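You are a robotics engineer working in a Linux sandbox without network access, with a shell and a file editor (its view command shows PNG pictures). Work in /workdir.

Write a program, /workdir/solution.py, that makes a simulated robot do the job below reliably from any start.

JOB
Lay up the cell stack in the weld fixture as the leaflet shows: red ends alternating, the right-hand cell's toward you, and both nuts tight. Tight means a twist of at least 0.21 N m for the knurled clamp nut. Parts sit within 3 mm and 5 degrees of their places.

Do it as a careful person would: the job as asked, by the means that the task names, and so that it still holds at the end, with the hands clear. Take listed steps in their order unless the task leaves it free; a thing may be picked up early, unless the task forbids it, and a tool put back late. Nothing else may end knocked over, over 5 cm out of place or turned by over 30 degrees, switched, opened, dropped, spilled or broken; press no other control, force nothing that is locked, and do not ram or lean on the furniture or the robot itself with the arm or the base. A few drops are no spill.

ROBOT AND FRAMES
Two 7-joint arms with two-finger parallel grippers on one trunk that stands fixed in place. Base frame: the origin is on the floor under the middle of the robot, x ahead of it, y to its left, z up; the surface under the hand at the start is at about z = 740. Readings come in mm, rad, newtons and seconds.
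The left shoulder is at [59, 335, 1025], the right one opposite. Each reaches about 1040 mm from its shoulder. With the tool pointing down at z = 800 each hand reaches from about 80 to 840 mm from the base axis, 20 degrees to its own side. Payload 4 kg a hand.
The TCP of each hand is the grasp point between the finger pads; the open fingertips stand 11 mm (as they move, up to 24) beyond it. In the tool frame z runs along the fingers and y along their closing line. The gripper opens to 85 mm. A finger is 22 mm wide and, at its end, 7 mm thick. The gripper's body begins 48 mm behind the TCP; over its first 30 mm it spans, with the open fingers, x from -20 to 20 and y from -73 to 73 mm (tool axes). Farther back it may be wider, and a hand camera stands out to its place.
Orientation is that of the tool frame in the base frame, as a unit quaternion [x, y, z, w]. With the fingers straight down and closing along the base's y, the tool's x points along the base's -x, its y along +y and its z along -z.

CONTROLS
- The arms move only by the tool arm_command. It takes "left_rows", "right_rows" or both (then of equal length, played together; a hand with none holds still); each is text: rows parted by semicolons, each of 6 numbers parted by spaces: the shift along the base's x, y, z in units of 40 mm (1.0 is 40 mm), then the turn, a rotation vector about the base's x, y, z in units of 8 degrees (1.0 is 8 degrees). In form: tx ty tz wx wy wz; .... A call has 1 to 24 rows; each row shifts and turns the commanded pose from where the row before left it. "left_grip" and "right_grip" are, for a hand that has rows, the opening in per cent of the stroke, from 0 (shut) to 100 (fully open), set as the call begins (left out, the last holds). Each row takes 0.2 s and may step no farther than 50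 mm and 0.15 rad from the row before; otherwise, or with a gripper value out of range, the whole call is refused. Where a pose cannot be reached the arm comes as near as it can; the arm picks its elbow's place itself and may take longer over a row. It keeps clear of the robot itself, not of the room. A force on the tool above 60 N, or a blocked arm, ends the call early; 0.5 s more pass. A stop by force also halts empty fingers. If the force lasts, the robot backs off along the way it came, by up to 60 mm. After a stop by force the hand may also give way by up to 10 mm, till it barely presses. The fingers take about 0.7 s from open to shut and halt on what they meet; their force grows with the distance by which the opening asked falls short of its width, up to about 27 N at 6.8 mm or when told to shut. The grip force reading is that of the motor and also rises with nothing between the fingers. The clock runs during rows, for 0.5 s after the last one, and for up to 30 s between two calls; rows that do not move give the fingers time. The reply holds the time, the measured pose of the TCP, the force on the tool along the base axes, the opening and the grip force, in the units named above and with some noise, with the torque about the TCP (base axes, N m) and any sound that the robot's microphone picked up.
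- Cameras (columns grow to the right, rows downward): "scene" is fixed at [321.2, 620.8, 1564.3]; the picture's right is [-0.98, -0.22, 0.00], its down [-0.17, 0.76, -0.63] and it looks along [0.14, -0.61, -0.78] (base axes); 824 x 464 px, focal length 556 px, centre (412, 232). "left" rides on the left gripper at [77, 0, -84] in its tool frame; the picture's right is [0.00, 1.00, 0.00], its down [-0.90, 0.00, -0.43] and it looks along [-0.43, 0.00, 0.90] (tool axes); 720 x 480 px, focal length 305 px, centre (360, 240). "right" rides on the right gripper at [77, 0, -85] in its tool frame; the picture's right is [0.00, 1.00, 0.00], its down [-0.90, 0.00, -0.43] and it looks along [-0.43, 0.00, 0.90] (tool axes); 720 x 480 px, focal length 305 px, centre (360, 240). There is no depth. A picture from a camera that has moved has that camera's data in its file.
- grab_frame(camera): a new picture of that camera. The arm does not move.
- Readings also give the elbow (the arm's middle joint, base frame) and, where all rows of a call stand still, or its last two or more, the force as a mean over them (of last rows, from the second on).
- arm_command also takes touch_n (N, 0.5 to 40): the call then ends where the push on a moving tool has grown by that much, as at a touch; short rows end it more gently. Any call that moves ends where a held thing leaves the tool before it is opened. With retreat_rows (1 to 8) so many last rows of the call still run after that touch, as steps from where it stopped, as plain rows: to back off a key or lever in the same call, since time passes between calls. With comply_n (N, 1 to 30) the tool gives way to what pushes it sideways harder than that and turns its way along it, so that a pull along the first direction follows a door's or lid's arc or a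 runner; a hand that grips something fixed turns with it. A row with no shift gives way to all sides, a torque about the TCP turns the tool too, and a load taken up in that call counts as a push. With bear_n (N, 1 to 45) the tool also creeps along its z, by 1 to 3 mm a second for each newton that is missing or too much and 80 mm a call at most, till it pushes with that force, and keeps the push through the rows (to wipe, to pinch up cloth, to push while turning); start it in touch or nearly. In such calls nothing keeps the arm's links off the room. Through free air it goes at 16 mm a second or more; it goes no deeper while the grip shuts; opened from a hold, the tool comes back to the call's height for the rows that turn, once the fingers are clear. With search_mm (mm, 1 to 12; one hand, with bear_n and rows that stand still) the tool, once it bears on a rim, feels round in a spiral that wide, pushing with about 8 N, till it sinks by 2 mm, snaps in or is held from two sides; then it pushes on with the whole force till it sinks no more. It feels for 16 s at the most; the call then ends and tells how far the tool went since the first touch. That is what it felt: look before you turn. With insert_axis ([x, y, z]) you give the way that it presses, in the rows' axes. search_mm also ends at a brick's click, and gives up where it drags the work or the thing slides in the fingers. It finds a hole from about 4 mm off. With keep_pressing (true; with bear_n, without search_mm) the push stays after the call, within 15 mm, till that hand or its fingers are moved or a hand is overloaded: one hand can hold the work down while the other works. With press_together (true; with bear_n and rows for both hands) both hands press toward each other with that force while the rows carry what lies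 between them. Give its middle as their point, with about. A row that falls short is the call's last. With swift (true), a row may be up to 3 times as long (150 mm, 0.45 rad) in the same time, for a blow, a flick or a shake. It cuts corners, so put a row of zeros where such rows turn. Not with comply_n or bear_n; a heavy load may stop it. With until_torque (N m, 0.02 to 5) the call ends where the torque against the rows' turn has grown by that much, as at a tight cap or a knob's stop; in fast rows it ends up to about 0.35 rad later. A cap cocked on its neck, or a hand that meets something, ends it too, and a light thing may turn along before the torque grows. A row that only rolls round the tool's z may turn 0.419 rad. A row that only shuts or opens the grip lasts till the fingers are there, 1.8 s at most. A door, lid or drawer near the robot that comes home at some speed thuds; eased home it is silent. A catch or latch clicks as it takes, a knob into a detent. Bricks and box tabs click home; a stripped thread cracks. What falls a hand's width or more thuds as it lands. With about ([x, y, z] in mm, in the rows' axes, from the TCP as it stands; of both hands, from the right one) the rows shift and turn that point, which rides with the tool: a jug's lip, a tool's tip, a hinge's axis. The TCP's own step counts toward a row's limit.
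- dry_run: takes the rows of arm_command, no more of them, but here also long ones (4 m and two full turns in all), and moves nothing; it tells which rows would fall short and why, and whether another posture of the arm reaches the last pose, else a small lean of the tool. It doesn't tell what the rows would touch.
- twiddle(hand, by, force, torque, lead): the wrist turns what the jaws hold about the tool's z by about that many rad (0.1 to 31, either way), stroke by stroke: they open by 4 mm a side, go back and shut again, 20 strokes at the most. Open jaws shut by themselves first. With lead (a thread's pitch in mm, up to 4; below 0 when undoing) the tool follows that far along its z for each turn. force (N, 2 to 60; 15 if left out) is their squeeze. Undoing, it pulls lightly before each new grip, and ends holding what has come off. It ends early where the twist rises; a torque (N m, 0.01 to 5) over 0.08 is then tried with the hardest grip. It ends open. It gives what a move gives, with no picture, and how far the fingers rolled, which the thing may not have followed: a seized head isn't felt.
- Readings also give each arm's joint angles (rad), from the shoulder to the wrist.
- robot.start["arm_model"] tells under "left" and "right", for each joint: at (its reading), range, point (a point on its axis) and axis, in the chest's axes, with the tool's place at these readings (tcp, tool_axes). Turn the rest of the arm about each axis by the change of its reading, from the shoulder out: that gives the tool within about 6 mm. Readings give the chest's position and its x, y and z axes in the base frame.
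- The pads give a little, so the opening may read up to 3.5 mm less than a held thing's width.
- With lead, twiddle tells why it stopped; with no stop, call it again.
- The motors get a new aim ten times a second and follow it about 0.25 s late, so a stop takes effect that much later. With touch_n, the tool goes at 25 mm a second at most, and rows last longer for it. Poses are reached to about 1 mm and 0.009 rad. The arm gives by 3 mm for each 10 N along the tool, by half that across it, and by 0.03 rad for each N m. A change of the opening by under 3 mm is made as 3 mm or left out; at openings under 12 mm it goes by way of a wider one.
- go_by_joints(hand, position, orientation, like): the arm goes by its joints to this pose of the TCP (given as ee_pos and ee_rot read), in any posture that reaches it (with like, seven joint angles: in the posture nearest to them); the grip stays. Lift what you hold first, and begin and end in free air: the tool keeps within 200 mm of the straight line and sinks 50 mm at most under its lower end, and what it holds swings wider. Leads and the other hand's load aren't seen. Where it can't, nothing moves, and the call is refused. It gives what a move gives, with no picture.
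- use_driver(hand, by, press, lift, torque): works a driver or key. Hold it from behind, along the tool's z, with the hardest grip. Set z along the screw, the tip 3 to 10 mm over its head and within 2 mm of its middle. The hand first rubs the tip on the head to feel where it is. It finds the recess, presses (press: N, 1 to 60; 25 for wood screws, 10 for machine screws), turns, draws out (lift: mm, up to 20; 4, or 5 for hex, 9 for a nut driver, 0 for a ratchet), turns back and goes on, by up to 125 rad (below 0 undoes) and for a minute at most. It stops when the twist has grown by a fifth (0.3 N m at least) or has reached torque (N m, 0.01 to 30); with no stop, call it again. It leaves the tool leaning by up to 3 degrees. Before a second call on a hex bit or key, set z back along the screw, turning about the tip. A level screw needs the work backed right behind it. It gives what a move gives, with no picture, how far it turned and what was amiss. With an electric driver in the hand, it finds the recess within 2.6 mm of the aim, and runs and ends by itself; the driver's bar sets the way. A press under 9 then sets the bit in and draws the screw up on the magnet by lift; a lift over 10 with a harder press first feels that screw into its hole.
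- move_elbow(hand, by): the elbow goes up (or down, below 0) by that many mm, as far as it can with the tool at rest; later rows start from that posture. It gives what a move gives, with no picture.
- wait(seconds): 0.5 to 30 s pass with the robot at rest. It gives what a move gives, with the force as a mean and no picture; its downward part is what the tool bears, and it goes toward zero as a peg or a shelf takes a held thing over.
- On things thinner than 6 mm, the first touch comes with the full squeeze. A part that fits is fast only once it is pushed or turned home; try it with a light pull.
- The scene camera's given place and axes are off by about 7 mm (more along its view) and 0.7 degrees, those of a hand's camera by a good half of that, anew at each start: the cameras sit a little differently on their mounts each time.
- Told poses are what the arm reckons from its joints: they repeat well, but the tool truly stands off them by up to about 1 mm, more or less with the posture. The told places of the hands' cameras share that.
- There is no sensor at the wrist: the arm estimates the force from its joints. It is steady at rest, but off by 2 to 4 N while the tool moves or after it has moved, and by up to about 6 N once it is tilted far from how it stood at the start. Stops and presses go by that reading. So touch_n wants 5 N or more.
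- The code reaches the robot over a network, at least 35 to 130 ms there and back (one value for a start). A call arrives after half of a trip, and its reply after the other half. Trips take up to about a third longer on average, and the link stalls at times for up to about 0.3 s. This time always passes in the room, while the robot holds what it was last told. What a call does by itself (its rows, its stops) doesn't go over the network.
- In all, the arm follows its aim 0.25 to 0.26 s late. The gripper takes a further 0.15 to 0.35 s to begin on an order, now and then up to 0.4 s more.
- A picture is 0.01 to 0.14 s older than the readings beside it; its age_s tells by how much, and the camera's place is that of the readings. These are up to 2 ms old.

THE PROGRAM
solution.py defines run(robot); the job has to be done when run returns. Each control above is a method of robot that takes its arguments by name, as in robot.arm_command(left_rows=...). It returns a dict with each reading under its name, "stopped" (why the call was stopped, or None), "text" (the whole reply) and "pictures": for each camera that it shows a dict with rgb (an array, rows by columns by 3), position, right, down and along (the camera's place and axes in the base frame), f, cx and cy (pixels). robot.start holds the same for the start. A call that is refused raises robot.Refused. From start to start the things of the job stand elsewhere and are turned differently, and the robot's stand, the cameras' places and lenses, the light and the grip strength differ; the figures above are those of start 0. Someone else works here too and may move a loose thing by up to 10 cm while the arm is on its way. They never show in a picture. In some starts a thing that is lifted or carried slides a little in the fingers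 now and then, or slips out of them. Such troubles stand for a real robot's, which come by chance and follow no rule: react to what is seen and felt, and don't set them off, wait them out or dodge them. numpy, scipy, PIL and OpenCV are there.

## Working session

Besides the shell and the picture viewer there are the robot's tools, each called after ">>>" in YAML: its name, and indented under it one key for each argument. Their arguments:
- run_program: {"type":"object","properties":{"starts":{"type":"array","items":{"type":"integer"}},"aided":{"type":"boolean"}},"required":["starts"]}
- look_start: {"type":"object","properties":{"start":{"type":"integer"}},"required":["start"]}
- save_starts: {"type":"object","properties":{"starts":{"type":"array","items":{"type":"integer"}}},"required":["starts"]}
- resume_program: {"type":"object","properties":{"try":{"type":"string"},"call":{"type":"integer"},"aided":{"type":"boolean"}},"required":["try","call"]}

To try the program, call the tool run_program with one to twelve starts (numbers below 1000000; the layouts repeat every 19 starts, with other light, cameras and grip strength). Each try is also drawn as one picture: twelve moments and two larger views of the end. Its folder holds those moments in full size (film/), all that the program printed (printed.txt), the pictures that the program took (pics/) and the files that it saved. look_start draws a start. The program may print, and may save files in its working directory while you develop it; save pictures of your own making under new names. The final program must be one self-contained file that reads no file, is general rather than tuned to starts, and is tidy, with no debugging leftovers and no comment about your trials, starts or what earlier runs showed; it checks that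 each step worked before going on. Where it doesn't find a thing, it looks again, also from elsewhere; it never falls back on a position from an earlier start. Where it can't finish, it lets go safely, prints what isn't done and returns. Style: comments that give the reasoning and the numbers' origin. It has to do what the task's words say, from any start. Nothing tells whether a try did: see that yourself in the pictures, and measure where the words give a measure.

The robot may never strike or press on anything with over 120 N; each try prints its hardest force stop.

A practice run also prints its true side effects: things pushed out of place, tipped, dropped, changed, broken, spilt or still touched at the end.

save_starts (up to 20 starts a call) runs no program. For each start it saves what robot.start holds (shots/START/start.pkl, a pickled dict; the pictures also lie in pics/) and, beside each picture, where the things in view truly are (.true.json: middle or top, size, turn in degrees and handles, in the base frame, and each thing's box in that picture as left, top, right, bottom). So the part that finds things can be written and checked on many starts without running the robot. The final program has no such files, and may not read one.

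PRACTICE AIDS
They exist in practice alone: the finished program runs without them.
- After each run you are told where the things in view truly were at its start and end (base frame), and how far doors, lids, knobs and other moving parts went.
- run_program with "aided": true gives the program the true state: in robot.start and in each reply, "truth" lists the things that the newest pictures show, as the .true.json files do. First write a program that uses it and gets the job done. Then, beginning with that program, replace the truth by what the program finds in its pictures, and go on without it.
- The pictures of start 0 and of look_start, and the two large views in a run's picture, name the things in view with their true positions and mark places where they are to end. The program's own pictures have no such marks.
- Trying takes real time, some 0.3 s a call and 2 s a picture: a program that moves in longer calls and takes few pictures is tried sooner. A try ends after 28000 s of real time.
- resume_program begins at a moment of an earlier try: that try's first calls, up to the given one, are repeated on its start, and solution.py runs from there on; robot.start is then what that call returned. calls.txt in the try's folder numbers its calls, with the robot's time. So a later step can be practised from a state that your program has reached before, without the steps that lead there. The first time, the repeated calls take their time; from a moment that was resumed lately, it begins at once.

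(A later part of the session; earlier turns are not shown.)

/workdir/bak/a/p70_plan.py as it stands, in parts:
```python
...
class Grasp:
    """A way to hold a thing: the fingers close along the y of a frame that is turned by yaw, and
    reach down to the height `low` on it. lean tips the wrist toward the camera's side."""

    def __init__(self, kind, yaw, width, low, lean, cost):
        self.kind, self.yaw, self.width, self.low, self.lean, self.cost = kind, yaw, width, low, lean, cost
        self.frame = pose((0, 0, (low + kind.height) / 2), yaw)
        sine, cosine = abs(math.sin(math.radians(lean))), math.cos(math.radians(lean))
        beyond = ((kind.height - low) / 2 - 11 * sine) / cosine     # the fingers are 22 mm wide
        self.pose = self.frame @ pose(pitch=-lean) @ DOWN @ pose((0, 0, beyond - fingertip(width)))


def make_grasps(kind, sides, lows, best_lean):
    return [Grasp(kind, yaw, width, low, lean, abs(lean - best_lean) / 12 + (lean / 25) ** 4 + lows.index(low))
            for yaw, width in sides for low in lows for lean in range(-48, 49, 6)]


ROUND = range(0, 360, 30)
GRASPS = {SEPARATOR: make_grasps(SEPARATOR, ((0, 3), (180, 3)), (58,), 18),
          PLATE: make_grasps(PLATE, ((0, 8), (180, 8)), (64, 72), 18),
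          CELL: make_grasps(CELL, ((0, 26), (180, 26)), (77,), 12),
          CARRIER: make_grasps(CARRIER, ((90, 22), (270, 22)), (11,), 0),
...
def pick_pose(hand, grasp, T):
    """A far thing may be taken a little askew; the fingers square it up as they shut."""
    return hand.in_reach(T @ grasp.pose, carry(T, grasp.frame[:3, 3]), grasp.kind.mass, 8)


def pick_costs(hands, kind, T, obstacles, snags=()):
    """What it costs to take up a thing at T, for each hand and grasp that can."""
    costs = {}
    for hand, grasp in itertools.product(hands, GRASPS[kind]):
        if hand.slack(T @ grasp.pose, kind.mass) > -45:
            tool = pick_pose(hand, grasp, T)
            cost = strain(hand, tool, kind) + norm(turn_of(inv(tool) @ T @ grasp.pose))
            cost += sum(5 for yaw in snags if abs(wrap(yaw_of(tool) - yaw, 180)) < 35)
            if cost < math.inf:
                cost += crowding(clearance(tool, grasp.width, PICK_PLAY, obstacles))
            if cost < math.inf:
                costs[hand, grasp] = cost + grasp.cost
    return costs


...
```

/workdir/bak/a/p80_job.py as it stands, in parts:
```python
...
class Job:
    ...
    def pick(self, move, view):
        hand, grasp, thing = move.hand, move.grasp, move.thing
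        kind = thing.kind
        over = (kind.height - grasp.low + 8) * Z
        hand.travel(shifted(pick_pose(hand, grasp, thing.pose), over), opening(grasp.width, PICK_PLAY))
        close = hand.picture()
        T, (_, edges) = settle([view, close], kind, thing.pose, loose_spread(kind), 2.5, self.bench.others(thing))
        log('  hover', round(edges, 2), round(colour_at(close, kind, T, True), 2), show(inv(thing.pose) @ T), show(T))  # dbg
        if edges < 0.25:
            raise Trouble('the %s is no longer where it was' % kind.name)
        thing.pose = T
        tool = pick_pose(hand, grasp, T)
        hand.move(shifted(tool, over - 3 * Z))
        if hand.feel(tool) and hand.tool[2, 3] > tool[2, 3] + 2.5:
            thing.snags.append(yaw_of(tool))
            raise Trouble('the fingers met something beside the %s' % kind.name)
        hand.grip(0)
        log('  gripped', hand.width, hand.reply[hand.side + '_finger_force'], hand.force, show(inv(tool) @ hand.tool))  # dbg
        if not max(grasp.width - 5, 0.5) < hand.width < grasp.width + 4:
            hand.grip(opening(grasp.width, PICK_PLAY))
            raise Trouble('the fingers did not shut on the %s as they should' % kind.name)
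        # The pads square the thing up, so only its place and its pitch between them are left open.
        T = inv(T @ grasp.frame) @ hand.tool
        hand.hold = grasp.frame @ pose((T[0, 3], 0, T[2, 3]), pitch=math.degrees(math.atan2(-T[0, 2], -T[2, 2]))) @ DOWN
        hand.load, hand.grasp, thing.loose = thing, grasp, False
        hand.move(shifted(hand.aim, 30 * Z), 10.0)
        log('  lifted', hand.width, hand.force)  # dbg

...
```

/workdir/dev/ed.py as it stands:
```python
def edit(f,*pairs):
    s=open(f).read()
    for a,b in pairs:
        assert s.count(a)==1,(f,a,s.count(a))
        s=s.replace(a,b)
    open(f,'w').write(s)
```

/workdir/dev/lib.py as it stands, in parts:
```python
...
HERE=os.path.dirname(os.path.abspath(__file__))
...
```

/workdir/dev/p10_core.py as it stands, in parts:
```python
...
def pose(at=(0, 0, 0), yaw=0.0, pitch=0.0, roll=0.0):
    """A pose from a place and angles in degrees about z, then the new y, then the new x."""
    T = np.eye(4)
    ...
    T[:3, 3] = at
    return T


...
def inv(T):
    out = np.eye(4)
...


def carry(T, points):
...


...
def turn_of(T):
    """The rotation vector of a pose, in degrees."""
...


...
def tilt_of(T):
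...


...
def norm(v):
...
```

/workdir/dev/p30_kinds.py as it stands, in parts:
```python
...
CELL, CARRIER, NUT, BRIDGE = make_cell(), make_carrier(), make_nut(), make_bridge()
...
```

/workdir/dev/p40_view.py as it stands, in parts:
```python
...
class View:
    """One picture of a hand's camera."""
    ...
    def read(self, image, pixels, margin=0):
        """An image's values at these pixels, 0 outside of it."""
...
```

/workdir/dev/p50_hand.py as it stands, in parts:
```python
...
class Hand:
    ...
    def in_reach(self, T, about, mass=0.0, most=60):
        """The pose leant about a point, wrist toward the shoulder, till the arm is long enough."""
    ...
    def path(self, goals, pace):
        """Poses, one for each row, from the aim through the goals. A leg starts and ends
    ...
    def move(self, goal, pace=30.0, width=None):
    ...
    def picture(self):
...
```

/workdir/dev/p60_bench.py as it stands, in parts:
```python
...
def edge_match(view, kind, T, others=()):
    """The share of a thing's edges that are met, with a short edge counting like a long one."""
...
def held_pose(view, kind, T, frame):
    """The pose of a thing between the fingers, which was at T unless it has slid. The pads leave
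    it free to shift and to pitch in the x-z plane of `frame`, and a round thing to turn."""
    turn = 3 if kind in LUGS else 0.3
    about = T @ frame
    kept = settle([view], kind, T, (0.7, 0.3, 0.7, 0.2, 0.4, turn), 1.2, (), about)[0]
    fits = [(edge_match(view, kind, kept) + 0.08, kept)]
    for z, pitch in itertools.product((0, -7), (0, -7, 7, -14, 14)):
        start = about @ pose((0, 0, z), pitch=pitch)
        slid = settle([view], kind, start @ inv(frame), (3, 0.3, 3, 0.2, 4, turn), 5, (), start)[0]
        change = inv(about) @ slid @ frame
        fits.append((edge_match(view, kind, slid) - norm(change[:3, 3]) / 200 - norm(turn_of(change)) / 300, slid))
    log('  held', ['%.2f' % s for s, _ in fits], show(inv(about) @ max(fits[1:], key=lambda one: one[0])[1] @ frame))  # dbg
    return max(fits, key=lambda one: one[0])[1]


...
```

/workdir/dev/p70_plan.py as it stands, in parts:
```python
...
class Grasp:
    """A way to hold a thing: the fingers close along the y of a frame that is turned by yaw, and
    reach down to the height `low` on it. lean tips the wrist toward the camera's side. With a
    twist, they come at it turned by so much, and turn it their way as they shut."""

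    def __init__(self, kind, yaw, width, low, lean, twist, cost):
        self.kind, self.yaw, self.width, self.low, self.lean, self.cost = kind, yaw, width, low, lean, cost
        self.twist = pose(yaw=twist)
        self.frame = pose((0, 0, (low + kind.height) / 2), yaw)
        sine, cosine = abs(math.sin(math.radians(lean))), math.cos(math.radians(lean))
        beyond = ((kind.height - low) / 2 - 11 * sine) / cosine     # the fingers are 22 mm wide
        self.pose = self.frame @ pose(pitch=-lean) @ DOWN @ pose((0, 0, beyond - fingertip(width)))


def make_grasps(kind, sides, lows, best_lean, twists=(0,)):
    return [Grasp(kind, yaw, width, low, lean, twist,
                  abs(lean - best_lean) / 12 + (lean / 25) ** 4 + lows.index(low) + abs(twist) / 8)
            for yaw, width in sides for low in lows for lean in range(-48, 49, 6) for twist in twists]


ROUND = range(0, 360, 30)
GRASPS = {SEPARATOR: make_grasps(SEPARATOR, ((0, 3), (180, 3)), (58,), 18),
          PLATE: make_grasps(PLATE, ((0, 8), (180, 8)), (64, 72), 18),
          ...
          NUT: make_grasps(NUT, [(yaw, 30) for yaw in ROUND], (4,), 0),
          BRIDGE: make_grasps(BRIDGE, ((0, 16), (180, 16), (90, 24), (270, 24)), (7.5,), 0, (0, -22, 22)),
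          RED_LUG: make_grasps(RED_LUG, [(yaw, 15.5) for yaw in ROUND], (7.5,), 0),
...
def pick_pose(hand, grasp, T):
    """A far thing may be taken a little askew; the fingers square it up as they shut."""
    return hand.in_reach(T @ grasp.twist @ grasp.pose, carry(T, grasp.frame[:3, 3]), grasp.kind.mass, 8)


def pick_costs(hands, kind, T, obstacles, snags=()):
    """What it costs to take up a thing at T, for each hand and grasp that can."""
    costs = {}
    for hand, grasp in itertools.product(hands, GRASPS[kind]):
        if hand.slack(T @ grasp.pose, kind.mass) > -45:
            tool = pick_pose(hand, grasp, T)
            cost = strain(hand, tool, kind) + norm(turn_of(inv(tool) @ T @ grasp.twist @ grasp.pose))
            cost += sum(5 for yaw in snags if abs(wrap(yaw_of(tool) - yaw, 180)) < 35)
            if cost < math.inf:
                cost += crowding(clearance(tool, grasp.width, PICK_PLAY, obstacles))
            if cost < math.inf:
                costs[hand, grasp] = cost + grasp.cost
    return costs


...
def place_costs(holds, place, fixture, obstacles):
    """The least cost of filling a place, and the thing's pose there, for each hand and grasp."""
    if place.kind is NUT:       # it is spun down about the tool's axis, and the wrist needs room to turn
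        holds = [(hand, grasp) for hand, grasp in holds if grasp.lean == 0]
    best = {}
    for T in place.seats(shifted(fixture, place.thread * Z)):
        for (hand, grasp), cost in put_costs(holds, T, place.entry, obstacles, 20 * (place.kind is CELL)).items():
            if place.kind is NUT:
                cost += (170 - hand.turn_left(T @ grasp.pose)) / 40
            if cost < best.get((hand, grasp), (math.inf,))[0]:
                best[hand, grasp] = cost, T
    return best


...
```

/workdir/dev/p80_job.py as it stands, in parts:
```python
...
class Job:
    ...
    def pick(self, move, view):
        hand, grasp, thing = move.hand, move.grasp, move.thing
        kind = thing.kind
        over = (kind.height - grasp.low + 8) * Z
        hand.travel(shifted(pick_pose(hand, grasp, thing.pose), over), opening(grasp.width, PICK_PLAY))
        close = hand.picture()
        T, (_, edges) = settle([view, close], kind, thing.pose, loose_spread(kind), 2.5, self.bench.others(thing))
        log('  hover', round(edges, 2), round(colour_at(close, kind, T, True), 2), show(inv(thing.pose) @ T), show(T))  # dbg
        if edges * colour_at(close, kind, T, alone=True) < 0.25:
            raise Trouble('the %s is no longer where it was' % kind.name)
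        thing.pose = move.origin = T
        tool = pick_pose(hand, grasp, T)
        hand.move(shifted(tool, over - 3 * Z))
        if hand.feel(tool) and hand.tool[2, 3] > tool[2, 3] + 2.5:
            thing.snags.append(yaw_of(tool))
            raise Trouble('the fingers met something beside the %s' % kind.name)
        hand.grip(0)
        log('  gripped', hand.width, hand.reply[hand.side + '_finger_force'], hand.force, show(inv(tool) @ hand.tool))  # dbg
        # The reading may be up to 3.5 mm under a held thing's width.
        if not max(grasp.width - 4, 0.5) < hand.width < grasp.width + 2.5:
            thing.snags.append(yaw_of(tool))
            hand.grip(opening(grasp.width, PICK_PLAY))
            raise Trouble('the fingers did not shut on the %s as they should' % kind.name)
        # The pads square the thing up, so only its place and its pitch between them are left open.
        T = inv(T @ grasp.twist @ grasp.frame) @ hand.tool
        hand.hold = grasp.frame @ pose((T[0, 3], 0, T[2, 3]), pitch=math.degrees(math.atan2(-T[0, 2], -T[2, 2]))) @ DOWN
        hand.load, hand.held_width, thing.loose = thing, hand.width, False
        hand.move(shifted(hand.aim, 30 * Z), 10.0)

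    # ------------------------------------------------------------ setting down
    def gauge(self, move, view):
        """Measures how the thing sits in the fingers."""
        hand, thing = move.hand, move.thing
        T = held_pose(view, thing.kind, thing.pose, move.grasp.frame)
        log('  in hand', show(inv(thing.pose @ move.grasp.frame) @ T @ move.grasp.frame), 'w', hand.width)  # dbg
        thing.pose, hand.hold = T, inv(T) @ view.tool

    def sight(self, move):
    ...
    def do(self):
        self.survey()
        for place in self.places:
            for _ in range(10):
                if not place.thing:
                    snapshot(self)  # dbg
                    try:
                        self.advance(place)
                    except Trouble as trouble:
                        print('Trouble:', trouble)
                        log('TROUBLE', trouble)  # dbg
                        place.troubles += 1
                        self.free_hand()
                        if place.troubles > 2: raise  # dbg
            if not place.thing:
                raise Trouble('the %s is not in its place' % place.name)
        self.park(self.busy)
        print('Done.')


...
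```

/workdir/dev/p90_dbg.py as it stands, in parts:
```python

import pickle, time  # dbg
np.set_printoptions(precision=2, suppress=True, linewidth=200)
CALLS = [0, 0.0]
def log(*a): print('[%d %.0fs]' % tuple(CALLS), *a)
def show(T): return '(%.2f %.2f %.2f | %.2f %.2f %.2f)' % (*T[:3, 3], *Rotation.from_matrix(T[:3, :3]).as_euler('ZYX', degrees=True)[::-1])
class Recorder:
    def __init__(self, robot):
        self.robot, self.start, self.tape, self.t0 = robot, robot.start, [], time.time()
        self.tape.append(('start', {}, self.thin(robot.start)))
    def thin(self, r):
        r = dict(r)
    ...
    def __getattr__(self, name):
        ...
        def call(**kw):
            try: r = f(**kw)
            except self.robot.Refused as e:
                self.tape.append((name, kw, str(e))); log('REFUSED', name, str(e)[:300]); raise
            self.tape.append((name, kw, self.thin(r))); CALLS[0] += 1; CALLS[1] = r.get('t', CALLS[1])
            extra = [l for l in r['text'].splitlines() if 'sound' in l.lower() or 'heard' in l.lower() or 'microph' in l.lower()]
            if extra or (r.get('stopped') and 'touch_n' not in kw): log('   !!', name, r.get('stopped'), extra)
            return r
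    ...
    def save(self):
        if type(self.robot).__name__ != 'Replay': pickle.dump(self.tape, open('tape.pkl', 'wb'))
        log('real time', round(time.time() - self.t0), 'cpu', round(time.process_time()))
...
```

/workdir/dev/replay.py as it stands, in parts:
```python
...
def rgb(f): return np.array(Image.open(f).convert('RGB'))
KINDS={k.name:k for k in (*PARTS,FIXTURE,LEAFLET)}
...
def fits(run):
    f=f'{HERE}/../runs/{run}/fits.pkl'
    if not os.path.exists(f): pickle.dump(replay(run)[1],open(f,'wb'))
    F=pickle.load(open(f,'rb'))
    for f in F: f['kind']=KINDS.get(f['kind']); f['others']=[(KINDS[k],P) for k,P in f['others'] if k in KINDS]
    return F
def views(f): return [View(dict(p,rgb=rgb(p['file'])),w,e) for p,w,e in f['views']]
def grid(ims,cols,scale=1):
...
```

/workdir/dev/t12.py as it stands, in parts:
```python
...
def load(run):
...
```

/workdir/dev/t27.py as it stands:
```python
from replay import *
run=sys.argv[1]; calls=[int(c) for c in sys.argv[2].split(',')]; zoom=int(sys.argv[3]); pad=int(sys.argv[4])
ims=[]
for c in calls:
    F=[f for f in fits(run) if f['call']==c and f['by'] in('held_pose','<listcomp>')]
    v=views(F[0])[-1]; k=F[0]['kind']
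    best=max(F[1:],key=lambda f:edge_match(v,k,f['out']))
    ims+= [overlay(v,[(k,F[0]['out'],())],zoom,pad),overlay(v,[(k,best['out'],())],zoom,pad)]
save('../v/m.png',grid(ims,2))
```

View /workdir/runs/018_start2/film.png

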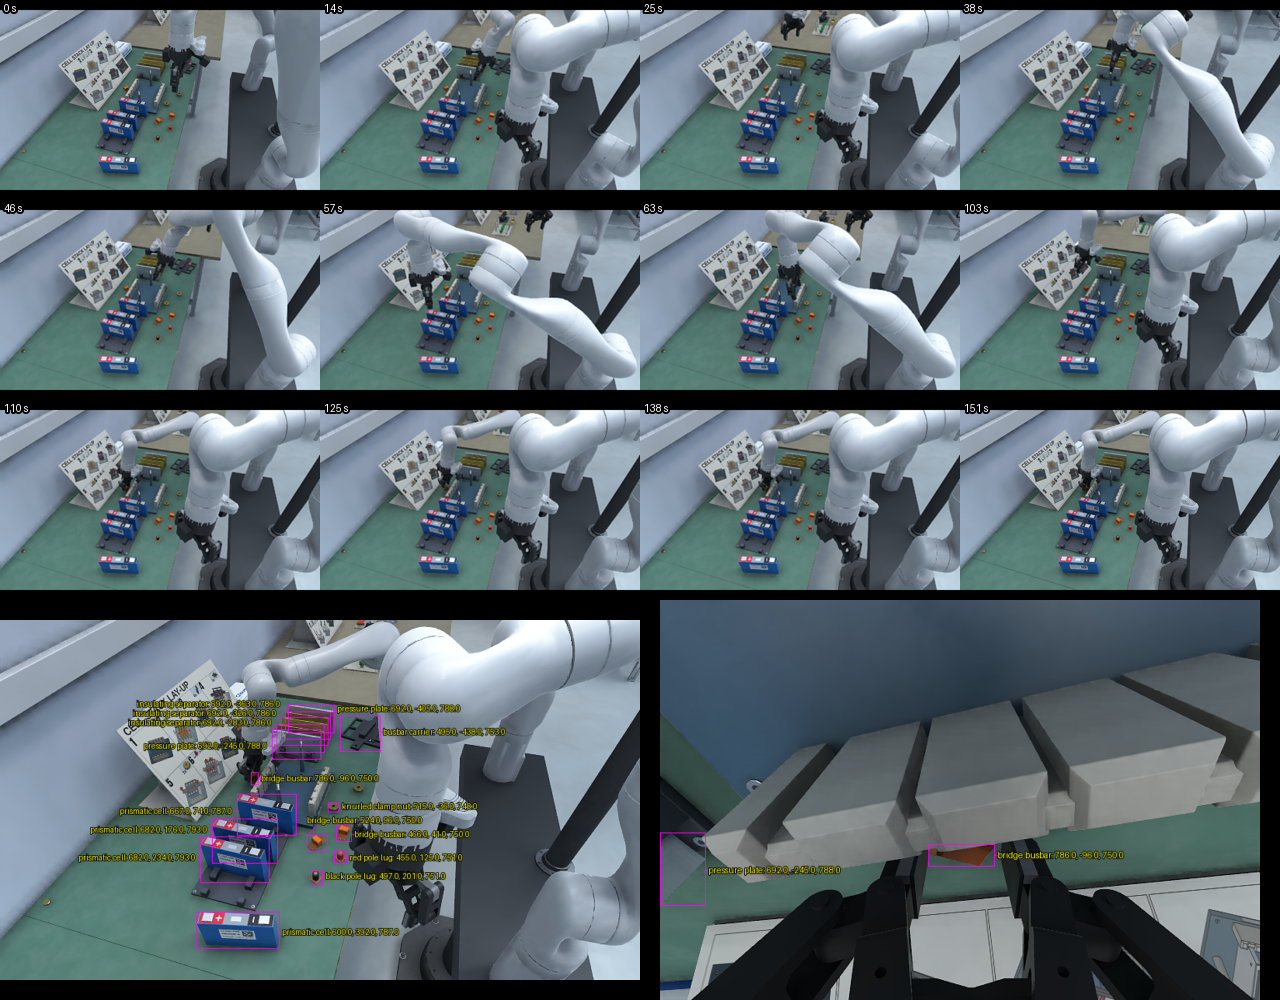

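```bash
cd /workdir/dev; python3 t27.py 018_start1 357,495 4 14; python3 - <<'EOF'
from PIL import Image
print(Image.open('/workdir/v/m.png').size)
EOF
```

```text
(420, 1628)DIVERGED at 260 dry_run arm_command
Traceback (most recent call last):
  File "/workdir/dev/t27.py", line 6, in <module>
    v=views(F[0])[-1]; k=F[0]['kind']
            ~^^^
IndexError: list index out of range
```

View /workdir/v/m.png

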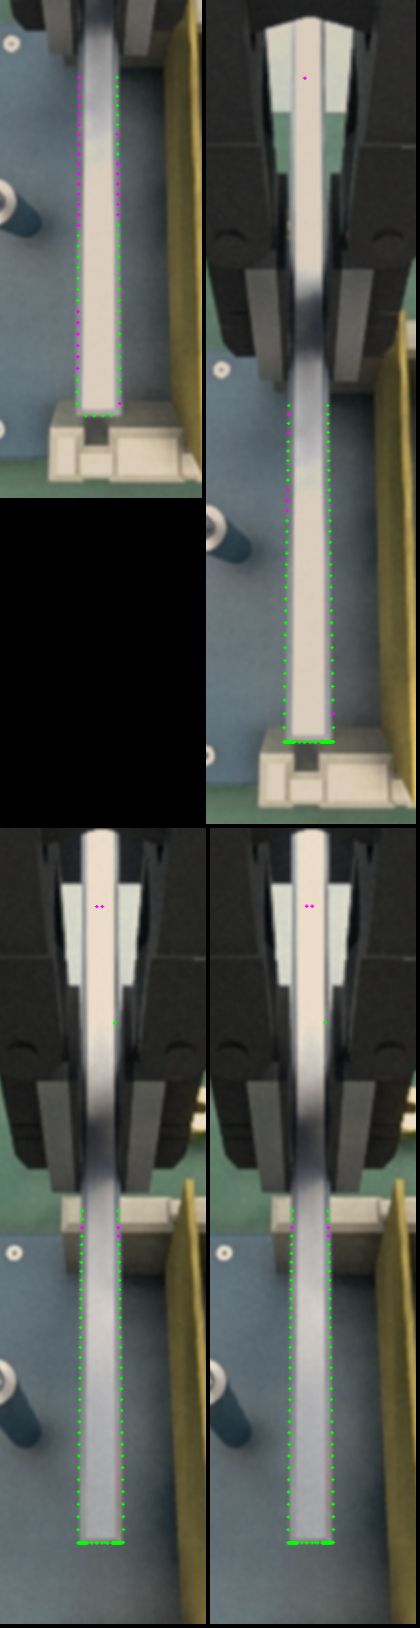

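```bash
cd /workdir/dev; mkdir -p ../bak/b; cp p*.py ../bak/b/; python3 - <<'EOF'
from ed import edit
edit('p70_plan.py',
('''    reach down to the height `low` on it. lean tips the wrist toward the camera's side. With a
    twist, they come at it turned by so much, and turn it their way as they shut."""

    def __init__(self, kind, yaw, width, low, lean, twist, cost):
        self.kind, self.yaw, self.width, self.low, self.lean, self.cost = kind, yaw, width, low, lean, cost
        self.twist = pose(yaw=twist)
''','''    reach down to the height `low` on it. lean tips the wrist toward the camera's side."""

    def __init__(self, kind, yaw, width, low, lean, cost):
        self.kind, self.yaw, self.width, self.low, self.lean, self.cost = kind, yaw, width, low, lean, cost
        self.askew = kind is BRIDGE and yaw % 90 > 0
        self.cost += 3 * self.askew
'''),
('''def make_grasps(kind, sides, lows, best_lean, twists=(0,)):
    return [Grasp(kind, yaw, width, low, lean, twist,
                  abs(lean - best_lean) / 12 + (lean / 25) ** 4 + lows.index(low) + abs(twist) / 8)
            for yaw, width in sides for low in lows for lean in range(-48, 49, 6) for twist in twists]


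ROUND = range(0, 360, 30)
''','''def make_grasps(kind, sides, lows, best_lean):
    return [Grasp(kind, yaw, width, low, lean, abs(lean - best_lean) / 12 + (lean / 25) ** 4 + lows.index(low))
            for yaw, width in sides for low in lows for lean in range(-48, 49, 6)]


ROUND = range(0, 360, 30)
# A bridge's block is 24 by 16. Across its corners it is held well enough to be taken out of a tight spot.
BRIDGE_SIDES = [(yaw, norm(np.abs(pose(yaw=yaw)[:2, 1]) @ (24, 16))) for yaw in ROUND]
'''),
("make_grasps(BRIDGE, ((0, 16), (180, 16), (90, 24), (270, 24)), (7.5,), 0, (0, -22, 22))","make_grasps(BRIDGE, BRIDGE_SIDES, (7.5,), 0)"),
("hand.in_reach(T @ grasp.twist @ grasp.pose,","hand.in_reach(T @ grasp.pose,"),
("inv(tool) @ T @ grasp.twist @ grasp.pose","inv(tool) @ T @ grasp.pose"),
('''    if place.kind is NUT:       # it is spun down about the tool's axis, and the wrist needs room to turn
        holds = [(hand, grasp) for hand, grasp in holds if grasp.lean == 0]
''','''    # A nut is spun down about the tool's axis, and the wrist needs room to turn.
    holds = [(hand, grasp) for hand, grasp in holds if not grasp.askew and not (place.kind is NUT and grasp.lean)]
'''))
edit('p80_job.py',
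("T = inv(T @ grasp.twist @ grasp.frame) @ hand.tool","T = inv(T @ grasp.frame) @ hand.tool"),
("        hand.load, hand.held_width, thing.loose = thing, hand.width, False\n","        hand.load, hand.held_width, thing.loose = thing, hand.width, False\n        note('gripped', move, hand.picture())  # dbg\n"),
("        thing.pose, hand.hold = T, inv(T) @ view.tool\n","        note('gauge', move, view, out=T)  # dbg\n        thing.pose, hand.hold = T, inv(T) @ view.tool\n"),
("        print('Done.')","        print('Done.')"),
("                        print('Trouble:', trouble)\n","                        print('Trouble:', trouble)\n"))
edit('p60_bench.py',
('''    for z, pitch in itertools.product((0, -7), (0, -7, 7, -14, 14)):
        start = about @ pose((0, 0, z), pitch=pitch)
        slid = settle([view], kind, start @ inv(frame), (3, 0.3, 3, 0.2, 4, turn), 5, (), start)[0]
        change = inv(about) @ slid @ frame
        fits.append((edge_match(view, kind, slid) - norm(change[:3, 3]) / 200 - norm(turn_of(change)) / 300, slid))
''','''    for z in (-2, -5, -8):
        start = about @ pose((0, 0, z))
        slid = settle([view], kind, start @ inv(frame), (0.7, 0.3, 3, 0.2, 1, turn), 3, (), start)[0]
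        change = inv(about) @ slid @ frame
        fits.append((edge_match(view, kind, slid) - norm(change[:3, 3]) / 200 - norm(turn_of(change)) / 100 - (change[2, 3] > 0.5), slid))
'''))
s=open('p90_dbg.py').read()
s=s.replace('''def log(*a): print('[%d %.0fs]' % tuple(CALLS), *a)''','''LOG, FITS, NOTES, PICS = [], [], [], [0, None]
def log(*a):
    if LOG: print('[%d %.0fs]' % tuple(CALLS), *a, file=LOG[0], flush=True)
    else: print('[%d %.0fs]' % tuple(CALLS), *a)
_i0, _c0, _s0 = View.__init__, View.correct, settle
def _vinit(s, p, w, e): s.raw = (dict({k: v for k, v in p.items() if k != 'rgb'}, n=p.get('n', PICS[0])), w); s.truth = PICS[1]; _i0(s, p, w, e)
def _vcorr(s, e): s.err = np.array(e); _c0(s, e)
View.__init__, View.correct = _vinit, _vcorr
def settle(views, kind, T, spread, reach, others=(), about=None):
    out = _s0(views, kind, T, spread, reach, others, about); f = sys._getframe(1)
    while f.f_code.co_name in ('best_fit', 'refit', '<listcomp>', '<genexpr>'): f = f.f_back
    if LOG and f.f_code.co_name != 'sightings':
        FITS.append(dict(call=CALLS[0], by=f.f_code.co_name, views=[(*v.raw, v.err) for v in views], kind=kind.name, T=T, out=out[0], score=out[1], others=[(k.name, P) for k, P in others], about=about, spread=spread, reach=reach))
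    return out
def true_near(truth, kind, T):
    c = carry(T, (0, 0, (kind.height if kind is not CELL else 95) / 2))
    some = [t for t in (truth['things'] if isinstance(truth, dict) else truth or []) if kind.name in t['name']]
    t = min(some, key=lambda t: norm(t['centre'] - c), default=None)
    return (t['centre'] - c, t['tilt'], t['yaw']) if t and norm(t['centre'] - c) < 25 else None
def note(tag, move, view, **more):
    g, T = move.grasp, move.thing.pose
    NOTES.append(dict(tag=tag, call=CALLS[0], kind=g.kind.name, grasp=(g.yaw, g.lean, g.low), frame=g.frame, T=T, view=(*view.raw, view.err), truth=view.truth, **more))
    T = more.get('out', T); t = true_near(view.truth, g.kind, T)
    if t: log('  TRUTH', tag, 'off', (T @ g.frame)[:3, :3].T @ t[0], 'tilt', t[1], 'mine %.1f' % tilt_of(T))''')
s=s.replace("import pickle, time  # dbg","import pickle, sys, time  # dbg")
s=s.replace("        self.tape.append(('start', {}, self.thin(robot.start)))","        self.tape.append(('start', {}, self.thin(robot.start)))\n        if type(robot).__name__ != 'Replay': LOG.append(open('log.txt', 'w'))")
s=s.replace("            extra = [l","            if r.get('pictures'): PICS[:] = PICS[0] + 1, r.get('truth')\n            extra = [l")
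s=s.replace("pickle.dump(self.tape, open('tape.pkl', 'wb'))","pickle.dump(self.tape, open('tape.pkl', 'wb')); pickle.dump(FITS, open('fits.pkl', 'wb')); pickle.dump(NOTES, open('notes.pkl', 'wb'))")
open('p90_dbg.py','w').write(s)
s=open('replay.py').read()
s=s.replace("    for f in F: f['kind']","    for f in F: f['run']=run; f['kind']")
s=s.replace("def views(f): return [View(dict(p,rgb=rgb(p['file'])),w,e) for p,w,e in f['views']]",
'''def files(run): return sorted((f for f in glob.glob(f'{HERE}/../runs/{run}/pics/*.png') if not os.path.basename(f).startswith('000')),key=lambda f:int(os.path.basename(f).split('_')[0]))
def view_of(run,p,w,e): return View(dict(p,rgb=rgb(p['file'] if 'n' not in p else files(run)[p['n']-1])),w,e)
def views(f): return [view_of(f['run'],*v) for v in f['views']]
def notes(run):
    N=pickle.load(open(f'{HERE}/../runs/{run}/notes.pkl','rb'))
    for n in N: n['run']=run; n['kind']=KINDS[n['kind']]
    return N''')
open('replay.py','w').write(s)
EOF
python3 build.py; cat t20.py; grep -n "twist" p*.py
```

```text
1662 lines
# offline planner test on true layouts
from lib import *
import sys
from t12 import NAMES
class R: pass
for n in (map(int,sys.argv[1:]) if len(sys.argv)>1 else range(19)):
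    st,T,F=shot(n); r=R(); r.start=st; hands=[Hand(r,'right'),Hand(r,'left')]
    B=Bench(); B.bare[:]=True; Fp=pose(F); B.things.append(Thing(FIXTURE,Fp,False)); B.things.append(Thing(LEAFLET,pose(F+[205,10,0]),False))
    G=B.GRID[:,:,0]-F
    B.bare&=~((G[...,0]<-255)|((G[...,0]>-45)&(G[...,0]<115)&(G[...,1]>150)&(G[...,1]<390))|((abs(G[...,0]-45)<90)&(G[...,1]<-157)&(G[...,1]>-370))|((abs(G[...,0])<97)&(abs(G[...,1])<117)))
    for t in T:
        k=NAMES[t['name']]; c=np.array(t['centre'],float)
        if k is CELL and c[2]<770: continue
        h={CELL:47,SEPARATOR:40,PLATE:42}.get(k); z=c[2]-h if h else 740
        B.things.append(Thing(k,pose((c[0],c[1],z),t['yaw']+90)))
    print('start',n,F); t0=time.time()
    places=make_steps(); known=hands,B,Fp
    def say(name,m): print('   ',name,'direct' if m.place else 'STAGE',m.hand.side,'%.1f'%m.cost,m.grasp.yaw,m.grasp.lean,m.grasp.low,show(inv(Fp)@m.thing.pose),show(inv(Fp)@m.goal))
    for t in list(hemmed_in(*known,places)):
        mv=staging_moves(*known,t,next(p for p in places if p.kind is t.kind))
        if not mv: print('   early NONE',t.kind.name); continue
        m=min(mv,key=lambda m:m.cost); say('early '+t.kind.name,m); t.pose=m.goal
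    for place in places:
        for i in range(4):
            things=B.loose(place.kind)
            mv=[m for t in things for m in direct_moves(*known,t,place)]
            if not [m for m in mv if m.cost<AWKWARD]: mv+=[m for t in things for m in staging_moves(*known,t,place)]
            if not mv:
                if things: print('   ',place.name,'NONE',[show(inv(Fp)@t.pose) for t in things])
                break
            m=min(mv,key=lambda m:m.cost)
            if not m.place or m.cost>4.5 or len(sys.argv)>1: say(place.name,m)
            m.thing.pose=m.goal
            if m.place:
                m.thing.loose=False; m.thing.pose=shifted(m.goal,-place.thread*Z)
                break
    print('  t',round(time.time()-t0))
p80_job.py:227:        """Turns a nut down, and tells whether the twist rose. The stud is M8, so 1.25 mm a turn."""
p80_job.py:234:        """Spins a nut down till it stops twice running at 0.3 N m. As the wrist's reading of a twist
```

```bash
cd /workdir/dev; python3 t20.py 2 2>&1 | head -8
```

```text
start 2 [647. -64. 740.]
[0 0s]   hemmed? bridge busbar [np.float64(4.777071893333337), 99]
    early bridge busbar STAGE right 6.2 300 -18 7.5 (139.00 -32.00 0.00 | 0.00 0.00 -125.00) (-200.00 0.00 0.00 | 0.00 0.00 0.00)
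    middle separator direct right 1.3 180 6 58 (45.00 -219.00 6.00 | 0.00 0.00 0.00) (0.00 0.00 14.00 | 0.00 0.00 180.00)
    left separator direct right 2.9 0 18 58 (45.00 -262.00 6.00 | 0.00 0.00 0.00) (0.00 30.33 14.00 | 0.00 0.00 0.00)
    right separator direct right 3.0 180 6 58 (45.00 -299.00 6.00 | 0.00 0.00 0.00) (0.00 -30.33 14.00 | 0.00 0.00 180.00)
    left plate direct right 3.8 0 18 72 (45.00 -181.00 6.00 | 0.00 0.00 0.00) (0.00 63.40 14.00 | 0.00 0.00 0.00)
    right plate direct right 5.9 180 12 72 (45.00 -341.00 6.00 | 0.00 0.00 0.00) (0.00 -63.40 14.00 | 0.00 0.00 180.00)
```

>>> run_program:
  starts: [2,4,6,8,10,11,12,13,14,15,16,17]
  aided: true

```text
start 2: the simulator could not run this start; take another

start 4: the program did not end by itself; ended at 66 s after 36 calls; force stops 0; side effects: none; picture: runs/019_start4/film.png
truly, at the start (base frame, mm): prismatic cell middle [648.0, 380.0, 787.0], turned -139.0 degrees; prismatic cell middle [682.0, 184.0, 793.0], turned -90.0 degrees; prismatic cell middle [682.0, 126.0, 793.0], turned -90.0 degrees; prismatic cell middle [682.0, 68.0, 793.0], turned -90.0 degrees; pressure plate middle [692.0, -295.0, 788.0], turned -90.0 degrees; pressure plate middle [692.0, -455.0, 788.0], turned -90.0 degrees; insulating separator middle [692.0, -333.0, 786.0], turned -90.0 degrees; insulating separator middle [692.0, -376.0, 786.0], turned -90.0 degrees; insulating separator middle [692.0, -413.0, 786.0], turned -90.0 degrees; busbar carrier middle [502.0, -409.0, 753.0], turned -85.0 degrees; bridge busbar middle [547.0, 159.0, 750.0], turned -145.0 degrees; bridge busbar middle [524.0, 54.0, 750.0], turned -173.0 degrees; bridge busbar middle [455.0, 164.0, 750.0],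 turned 122.0 degrees; black pole lug middle [504.0, -24.0, 751.0], turned 51.0 degrees; red pole lug middle [441.0, -48.0, 751.0], turned -123.0 degrees; knurled clamp nut middle [472.0, -123.0, 748.0], turned 51.0 degrees
truly, at the end (base frame, mm): prismatic cell middle [648.0, 380.0, 787.0], turned -139.0 degrees; prismatic cell middle [682.0, 184.0, 793.0], turned -90.0 degrees; prismatic cell middle [682.0, 126.0, 793.0], turned -90.0 degrees; prismatic cell middle [682.0, 68.0, 793.0], turned -90.0 degrees; pressure plate middle [692.0, -295.0, 788.0], turned -90.0 degrees; insulating separator middle [692.0, -333.0, 786.0], turned -90.0 degrees; insulating separator middle [692.0, -376.0, 786.0], turned -90.0 degrees; insulating separator middle [692.0, -413.0, 786.0], turned -90.0 degrees; busbar carrier middle [502.0, -409.0, 753.0], turned -85.0 degrees; bridge busbar middle [547.0, 159.0, 750.0], turned -145.0 degrees; bridge busbar middle [524.0, 54.0, 750.0], turned -173.0 degrees; bridge busbar middle [455.0, 164.0, 750.0], turned 122.0 degrees; black pole lug middle [504.0, -24.0, 751.0], turned 51.0 degrees; red pole lug middle [441.0, -48.0, 751.0], turned -123.0 degrees; knurled clamp nut middle [472.0, -123.0, 748.0], turned 51.0 degrees; knurled clamp nut middle [483.0, -203.0, 748.0], turned 10.0 degrees

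start 6: the simulator could not run this start; take another

start 8: the simulator could not run this start; take another

start 10: the program ran to its end; ended at 538 s after 281 calls; force stops 0; side effects: none; picture: runs/019_start10/film.png
truly, at the start (base frame, mm): prismatic cell middle [556.0, 338.0, 792.0], turned -127.0 degrees; prismatic cell middle [582.0, 234.0, 793.0], turned -90.0 degrees; prismatic cell middle [582.0, 176.0, 793.0], turned -90.0 degrees; prismatic cell middle [582.0, 118.0, 793.0], turned -90.0 degrees; pressure plate middle [592.0, -245.0, 788.0], turned -90.0 degrees; pressure plate middle [592.0, -405.0, 788.0], turned -90.0 degrees; insulating separator middle [592.0, -284.0, 786.0], turned -90.0 degrees; insulating separator middle [592.0, -326.0, 786.0], turned -90.0 degrees; insulating separator middle [592.0, -364.0, 786.0], turned -90.0 degrees; busbar carrier middle [407.0, -334.0, 753.0], turned -94.0 degrees; bridge busbar middle [409.0, 332.0, 750.0], turned 128.0 degrees; bridge busbar middle [456.0, 231.0, 750.0], turned -58.0 degrees; bridge busbar middle [383.0, 102.0, 750.0], turned 43.0 degrees; black pole lug middle [390.0, 43.0, 751.0], turned -178.0 degrees; red pole lug middle [398.0, 210.0, 751.0], turned -64.0 degrees; knurled clamp nut middle [374.0, -63.0, 748.0], turned 156.0 degrees
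truly, at the end (base frame, mm): prismatic cell middle [556.0, 338.0, 792.0], turned -127.0 degrees; prismatic cell middle [582.0, 234.0, 793.0], turned -90.0 degrees; prismatic cell middle [582.0, 176.0, 793.0], turned -90.0 degrees; prismatic cell middle [582.0, 118.0, 793.0], turned -90.0 degrees; pressure plate middle [682.0, -239.0, 767.0], turned -180.0 degrees; pressure plate middle [546.0, -1.0, 796.0], turned 90.0 degrees; insulating separator middle [547.0, -34.0, 794.0], turned 90.0 degrees; insulating separator middle [547.0, -65.0, 794.0], turned 90.0 degrees; insulating separator middle [547.0, -95.0, 794.0], turned 90.0 degrees; busbar carrier middle [407.0, -334.0, 753.0], turned -94.0 degrees; bridge busbar middle [409.0, 332.0, 750.0], turned 128.0 degrees; bridge busbar middle [456.0, 231.0, 750.0], turned -58.0 degrees; bridge busbar middle [383.0, 102.0, 750.0], turned 43.0 degrees; black pole lug middle [390.0, 43.0, 751.0], turned -178.0 degrees; red pole lug middle [398.0, 210.0, 751.0], turned -64.0 degrees; knurled clamp nut middle [374.0, -63.0, 748.0], turned 156.0 degrees
Trouble: the pressure plate slipped out of the fingers
Trouble: no pressure plate was found standing on the bench
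Trouble: no pressure plate was found standing on the bench
Not done: no pressure plate was found standing on the bench

start 11: the program ran to its end; ended at 371 s after 257 calls; force stops 0; side effects: none; picture: runs/019_start11/film.png
truly, at the start (base frame, mm): prismatic cell middle [682.0, 342.0, 793.0], turned -90.0 degrees; prismatic cell middle [682.0, 284.0, 793.0], turned -90.0 degrees; prismatic cell middle [682.0, 226.0, 793.0], turned -90.0 degrees; prismatic cell middle [682.0, 168.0, 793.0], turned -90.0 degrees; pressure plate middle [692.0, -195.0, 788.0], turned -90.0 degrees; pressure plate middle [692.0, -355.0, 788.0], turned -90.0 degrees; insulating separator middle [692.0, -234.0, 786.0], turned -90.0 degrees; insulating separator middle [692.0, -276.0, 786.0], turned -90.0 degrees; insulating separator middle [692.0, -314.0, 786.0], turned -90.0 degrees; busbar carrier middle [513.0, -312.0, 753.0], turned 91.0 degrees; bridge busbar middle [455.0, 408.0, 750.0], turned 163.0 degrees; bridge busbar middle [488.0, 111.0, 750.0], turned 165.0 degrees; bridge busbar middle [520.0, 459.0, 750.0], turned 75.0 degrees; black pole lug middle [567.0, 157.0, 751.0], turned 94.0 degrees; red pole lug middle [478.0, 199.0, 751.0], turned -55.0 degrees; knurled clamp nut middle [477.0, -32.0, 748.0], turned 78.0 degrees
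truly, at the end (base frame, mm): prismatic cell middle [682.0, 342.0, 793.0], turned -90.0 degrees; prismatic cell middle [682.0, 284.0, 793.0], turned -90.0 degrees; prismatic cell middle [682.0, 226.0, 793.0], turned -90.0 degrees; prismatic cell middle [682.0, 168.0, 793.0], turned -90.0 degrees; pressure plate middle [692.0, -195.0, 788.0], turned -90.0 degrees; pressure plate middle [692.0, -355.0, 788.0], turned -90.0 degrees; insulating separator middle [656.0, -9.0, 782.0], turned 0.0 degrees; insulating separator middle [701.0, -277.0, 786.0], turned -90.0 degrees; insulating separator middle [692.0, -314.0, 786.0], turned -90.0 degrees; busbar carrier middle [513.0, -312.0, 753.0], turned 91.0 degrees; bridge busbar middle [455.0, 408.0, 750.0], turned 163.0 degrees; bridge busbar middle [488.0, 111.0, 750.0], turned 165.0 degrees; bridge busbar middle [520.0, 459.0, 750.0], turned 75.0 degrees; black pole lug middle [567.0, 157.0, 751.0], turned 94.0 degrees; red pole lug middle [478.0, 199.0, 751.0], turned -55.0 degrees; knurled clamp nut middle [477.0, -32.0, 748.0], turned 78.0 degrees
Trouble: the separator slipped out of the fingers
Trouble: the middle separator did not go in
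Trouble: the middle separator did not go in
Not done: the middle separator did not go in

start 12: the simulator could not run this start; take another

start 13: the simulator could not run this start; take another

start 14: the simulator could not run this start; take another

start 15: the simulator could not run this start; take another

start 16: the simulator could not run this start; take another

start 17: the simulator could not run this start; take another
```

```bash
cd /workdir/runs; grep -vE "anchor|held|new |hover|inspect" 019_start10/log.txt | cut -c1-170 | tail -32; echo; grep -vE "anchor|held|new |hover|inspect" 019_start11/log.txt | cut -c1-170 | head -40
```

```text
[56 102s]   TRUTH gauge off [-0.31 -0.67  0.84] tilt 0 mine 0.4
[61 110s]   fed False short 0 (-0.91 -0.55 -0.74 | -0.03 -0.07 -0.12) [ 0.2 -0.2  1.7]
[68 119s]   seated [0.71 0.7 ] 0.71 (-0.61 0.39 -1.01 | -0.02 -0.26 -0.19) [0.7  0.7  0.64 0.38 0.32 0.2  0.15 0.14]
[69 119s] left separator direct right cost 1.3 grasp 180 18 58 (592.00 -284.36 744.46 | -2.13 -0.27 0.19) -> (546.64 -32.99 754.00 | 0.00 0.00 179.94)
[78 137s]   gripped 3.0 28.7 [-0.9  0.8 -0.2] (0.48 -0.01 -0.29 | -0.05 0.09 -0.25)
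[79 137s]   TRUTH gripped off [1.58 2.35 0.99] tilt 2 mine 1.7
[85 150s]   in hand (0.46 0.01 0.09 | 0.01 -0.15 0.00) w 3.0
[85 150s]   TRUTH gauge off [ 0.52 -1.25  0.53] tilt 0 mine 0.2
[90 158s]   fed False short 0 (-0.41 -0.44 -0.82 | -0.14 0.43 -0.01) [0.5 0.6 1.3]
[97 167s]   seated [0.66 0.71] 0.69 (-0.44 -0.13 -0.84 | -0.07 -0.21 0.02) [0.69 0.68 0.67 0.35 0.32 0.23 0.14 0.15]
[98 167s] right separator direct right cost 1.3 grasp 180 18 58 (588.54 -370.37 741.32 | -6.75 2.36 -0.33) -> (546.57 -93.65 754.00 | 0.00 0.00 179.94)
[102 176s] right separator direct right cost 1.3 grasp 180 18 58 (592.51 -363.39 744.27 | -1.78 0.14 -0.12) -> (546.57 -93.65 754.00 | 0.00 0.00 179.94)
[110 187s]   gripped 3.0 28.4 [-1.8  1.8  0.7] (0.26 0.30 -0.64 | 0.20 0.43 -0.20)
[111 187s]   TRUTH gripped off [0.38 2.29 1.38] tilt 2 mine 1.7
[117 200s]   in hand (-0.23 0.03 -0.04 | 0.01 0.06 -0.02) w 3.0
[117 200s]   TRUTH gauge off [-0.03 -0.7   1.52] tilt 0 mine 0.3
[124 210s]   fed False short 0 (-0.31 -0.14 -1.64 | 0.03 0.19 -0.14) [ 1.3 -0.2  1.6]
[131 218s]   seated [0.7  0.66] 0.68 (0.05 0.39 -0.70 | 0.05 -0.25 -0.22) [0.68 0.67 0.65 0.35 0.34 0.22 0.16 0.13]
[132 218s] left plate direct right cost 3.3 grasp 180 18 72 (592.96 -402.91 744.72 | 0.01 -0.06 0.09) -> (546.68 0.08 754.00 | 0.00 0.00 179.94)
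[141 236s]   gripped 8.1 32.7 [-0.6 -0.2 -0.4] (0.25 -0.49 -0.52 | 0.11 0.04 0.16)
[142 236s]   TRUTH gripped off [-0.68  2.34  2.56] tilt 0 mine 0.8
[148 249s]   in hand (0.03 0.01 -0.09 | 0.02 0.06 -0.03) w 8.1
[148 249s]   TRUTH gauge off [ 0.1  -0.32 -0.55] tilt 0 mine 0.2
[157 260s]   fed False short 0 (0.01 -0.73 1.09 | -0.39 0.02 0.02) [ 1.6 -0.4  1.6]
[164 269s]   seated [0.53 0.52] 0.52 (-0.44 0.16 -1.77 | -0.06 0.23 -0.16) [0.52 0.49 0.47 0.39 0.13 0.25 0.29 0.24]
[165 269s] right plate direct right cost 3.3 grasp 180 18 72 (591.65 -243.97 744.85 | -0.47 -0.00 -0.10) -> (546.54 -126.72 754.00 | 0.00 0.00 179.94)
[174 287s]   gripped 8.1 32.8 [ 0.1  0.6 -0.3] (0.44 -0.11 0.16 | 0.02 0.20 0.03)
[175 287s]   TRUTH gripped off [0.47 2.31 0.12] tilt 0 mine 0.9
[178 294s] TROUBLE the pressure plate slipped out of the fingers
[229 411s] TROUBLE no pressure plate was found standing on the bench
[281 538s] TROUBLE no pressure plate was found standing on the bench
[281 538s] real time 971 cpu 153

[0 0s] spot [(np.float64(1.0), '(642.87 -21.51 740.00 | 0.00 0.00 -0.02)'), (np.float64(0.93), '(656.28 -15.38 740.00 | 0.00 0.00 -0.00)')]
[7 14s] spot [(np.float64(0.9), '(650.81 -10.07 740.00 | 0.00 0.00 -0.00)')]
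[7 14s] calibrated right [ 3.98  3.32 -0.08 -0.01  0.23 -0.05  0.47 -0.1   0.06] 0.664221889891499 (647.84 -14.19 739.22 | 0.06 0.02 -0.02)
[25 46s] spot [(np.float64(0.9), '(644.12 -16.87 740.00 | 0.00 0.00 -0.04)')]
[25 46s] calibrated left [-2.01 -3.17  3.09  0.5   0.11  0.11  0.42 -0.07  0.41] 0.6409624382964167 (647.33 -14.61 740.06 | 0.05 -0.01 0.01)
[38 70s] middle separator direct right cost 0.8 grasp 0 18 58 (692.90 -234.05 744.54 | -1.63 0.01 -0.04) -> (647.84 -14.19 754.00 | 0.00 0.00 -0.02)
[46 83s]   gripped 2.7 24.4 [ 0.7 -1.5  1.1] (0.02 -0.10 -0.27 | 0.29 0.16 0.09)
[47 83s]   TRUTH gripped off [-1.08 -0.77  1.32] tilt 2 mine 1.9
[50 90s]    !! arm_command None ['heard: thud']
[50 90s] TROUBLE the separator slipped out of the fingers
[51 90s] middle separator direct right cost 1.3 grasp 180 6 58 (698.51 -273.98 739.94 | 2.00 -3.66 -0.18) -> (647.84 -14.19 754.00 | 0.00 0.00 179.98)
[55 102s] middle separator direct right cost 1.3 grasp 180 6 58 (692.59 -273.82 744.33 | 1.84 0.09 0.01) -> (647.84 -14.19 754.00 | 0.00 0.00 179.98)
[63 119s]   gripped 3.2 24.2 [1.1 1.  0.6] (-0.29 0.20 0.35 | 0.24 0.02 0.21)
[64 119s]   TRUTH gripped off [0.77 0.57 0.62] tilt 2 mine 2.2
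[70 133s]   in hand (0.03 -0.02 -0.00 | -0.00 -0.06 -0.01) w 2.7
[70 133s]   TRUTH gauge off [-1.38 -0.28  0.59] tilt 0 mine 0.4
[75 138s]   fed True short 0 (-1.29 -1.06 50.90 | -0.10 -0.06 0.15) [1.3 1.2 0.2]
[75 138s]   CAUGHT
[81 146s]   in hand (-0.11 -0.05 -1.91 | -0.01 -1.33 0.04) w 2.7
[81 146s]   TRUTH gauge off [-0.62 -0.03  2.68] tilt 2 mine 1.2
[90 154s]   fed True short 0 (0.18 -0.82 47.08 | 0.01 0.02 0.05) [ 0.1  0.  -0.5]
[90 154s]   CAUGHT
[96 161s]   in hand (-0.11 -0.01 -0.00 | -0.01 -0.09 -0.01) w 2.7
[96 161s]   TRUTH gauge off [-0.35 -0.26  2.78] tilt 2 mine 0.2
[105 170s]   fed True short 0 (-0.66 -0.71 45.99 | 0.14 0.32 0.15) [ 1.1 -1.3  1.4]
[105 170s]   CAUGHT
[111 177s]   in hand (-0.03 -0.01 -0.00 | -0.00 -0.08 -0.01) w 2.7
[111 177s]   TRUTH gauge off [-0.66  0.05  2.57] tilt 2 mine 0.3
[120 186s]   fed True short 0 (-0.20 -0.67 44.78 | -0.07 0.19 0.05) [1.4 1.5 1.6]
[120 186s]   CAUGHT
[126 193s]   in hand (-0.36 -0.00 -0.00 | -0.00 0.05 -0.02) w 2.7
[126 193s]   TRUTH gauge off [0.48 0.07 2.31] tilt 3 mine 0.3
[135 201s]   fed True short 0 (-0.22 -0.87 44.43 | -0.07 0.61 0.14) [ 1.4 -2.3  2.3]
[135 201s]   CAUGHT
[141 208s]   in hand (-0.04 0.04 -0.01 | 0.00 -0.00 -0.04) w 2.7
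[141 208s]   TRUTH gauge off [ 0.48 -0.07 -3.09] tilt 3 mine 0.6
[146 214s]   fed True short 0 (0.59 -0.50 48.61 | -0.21 0.12 -0.25) [ 1.9 -1.3  0.1]
[146 214s]   CAUGHT
[148 216s] TROUBLE the middle separator did not go in
[153 228s]   in hand (-0.27 0.06 -0.01 | 0.01 -0.06 -0.04) w 2.7
```

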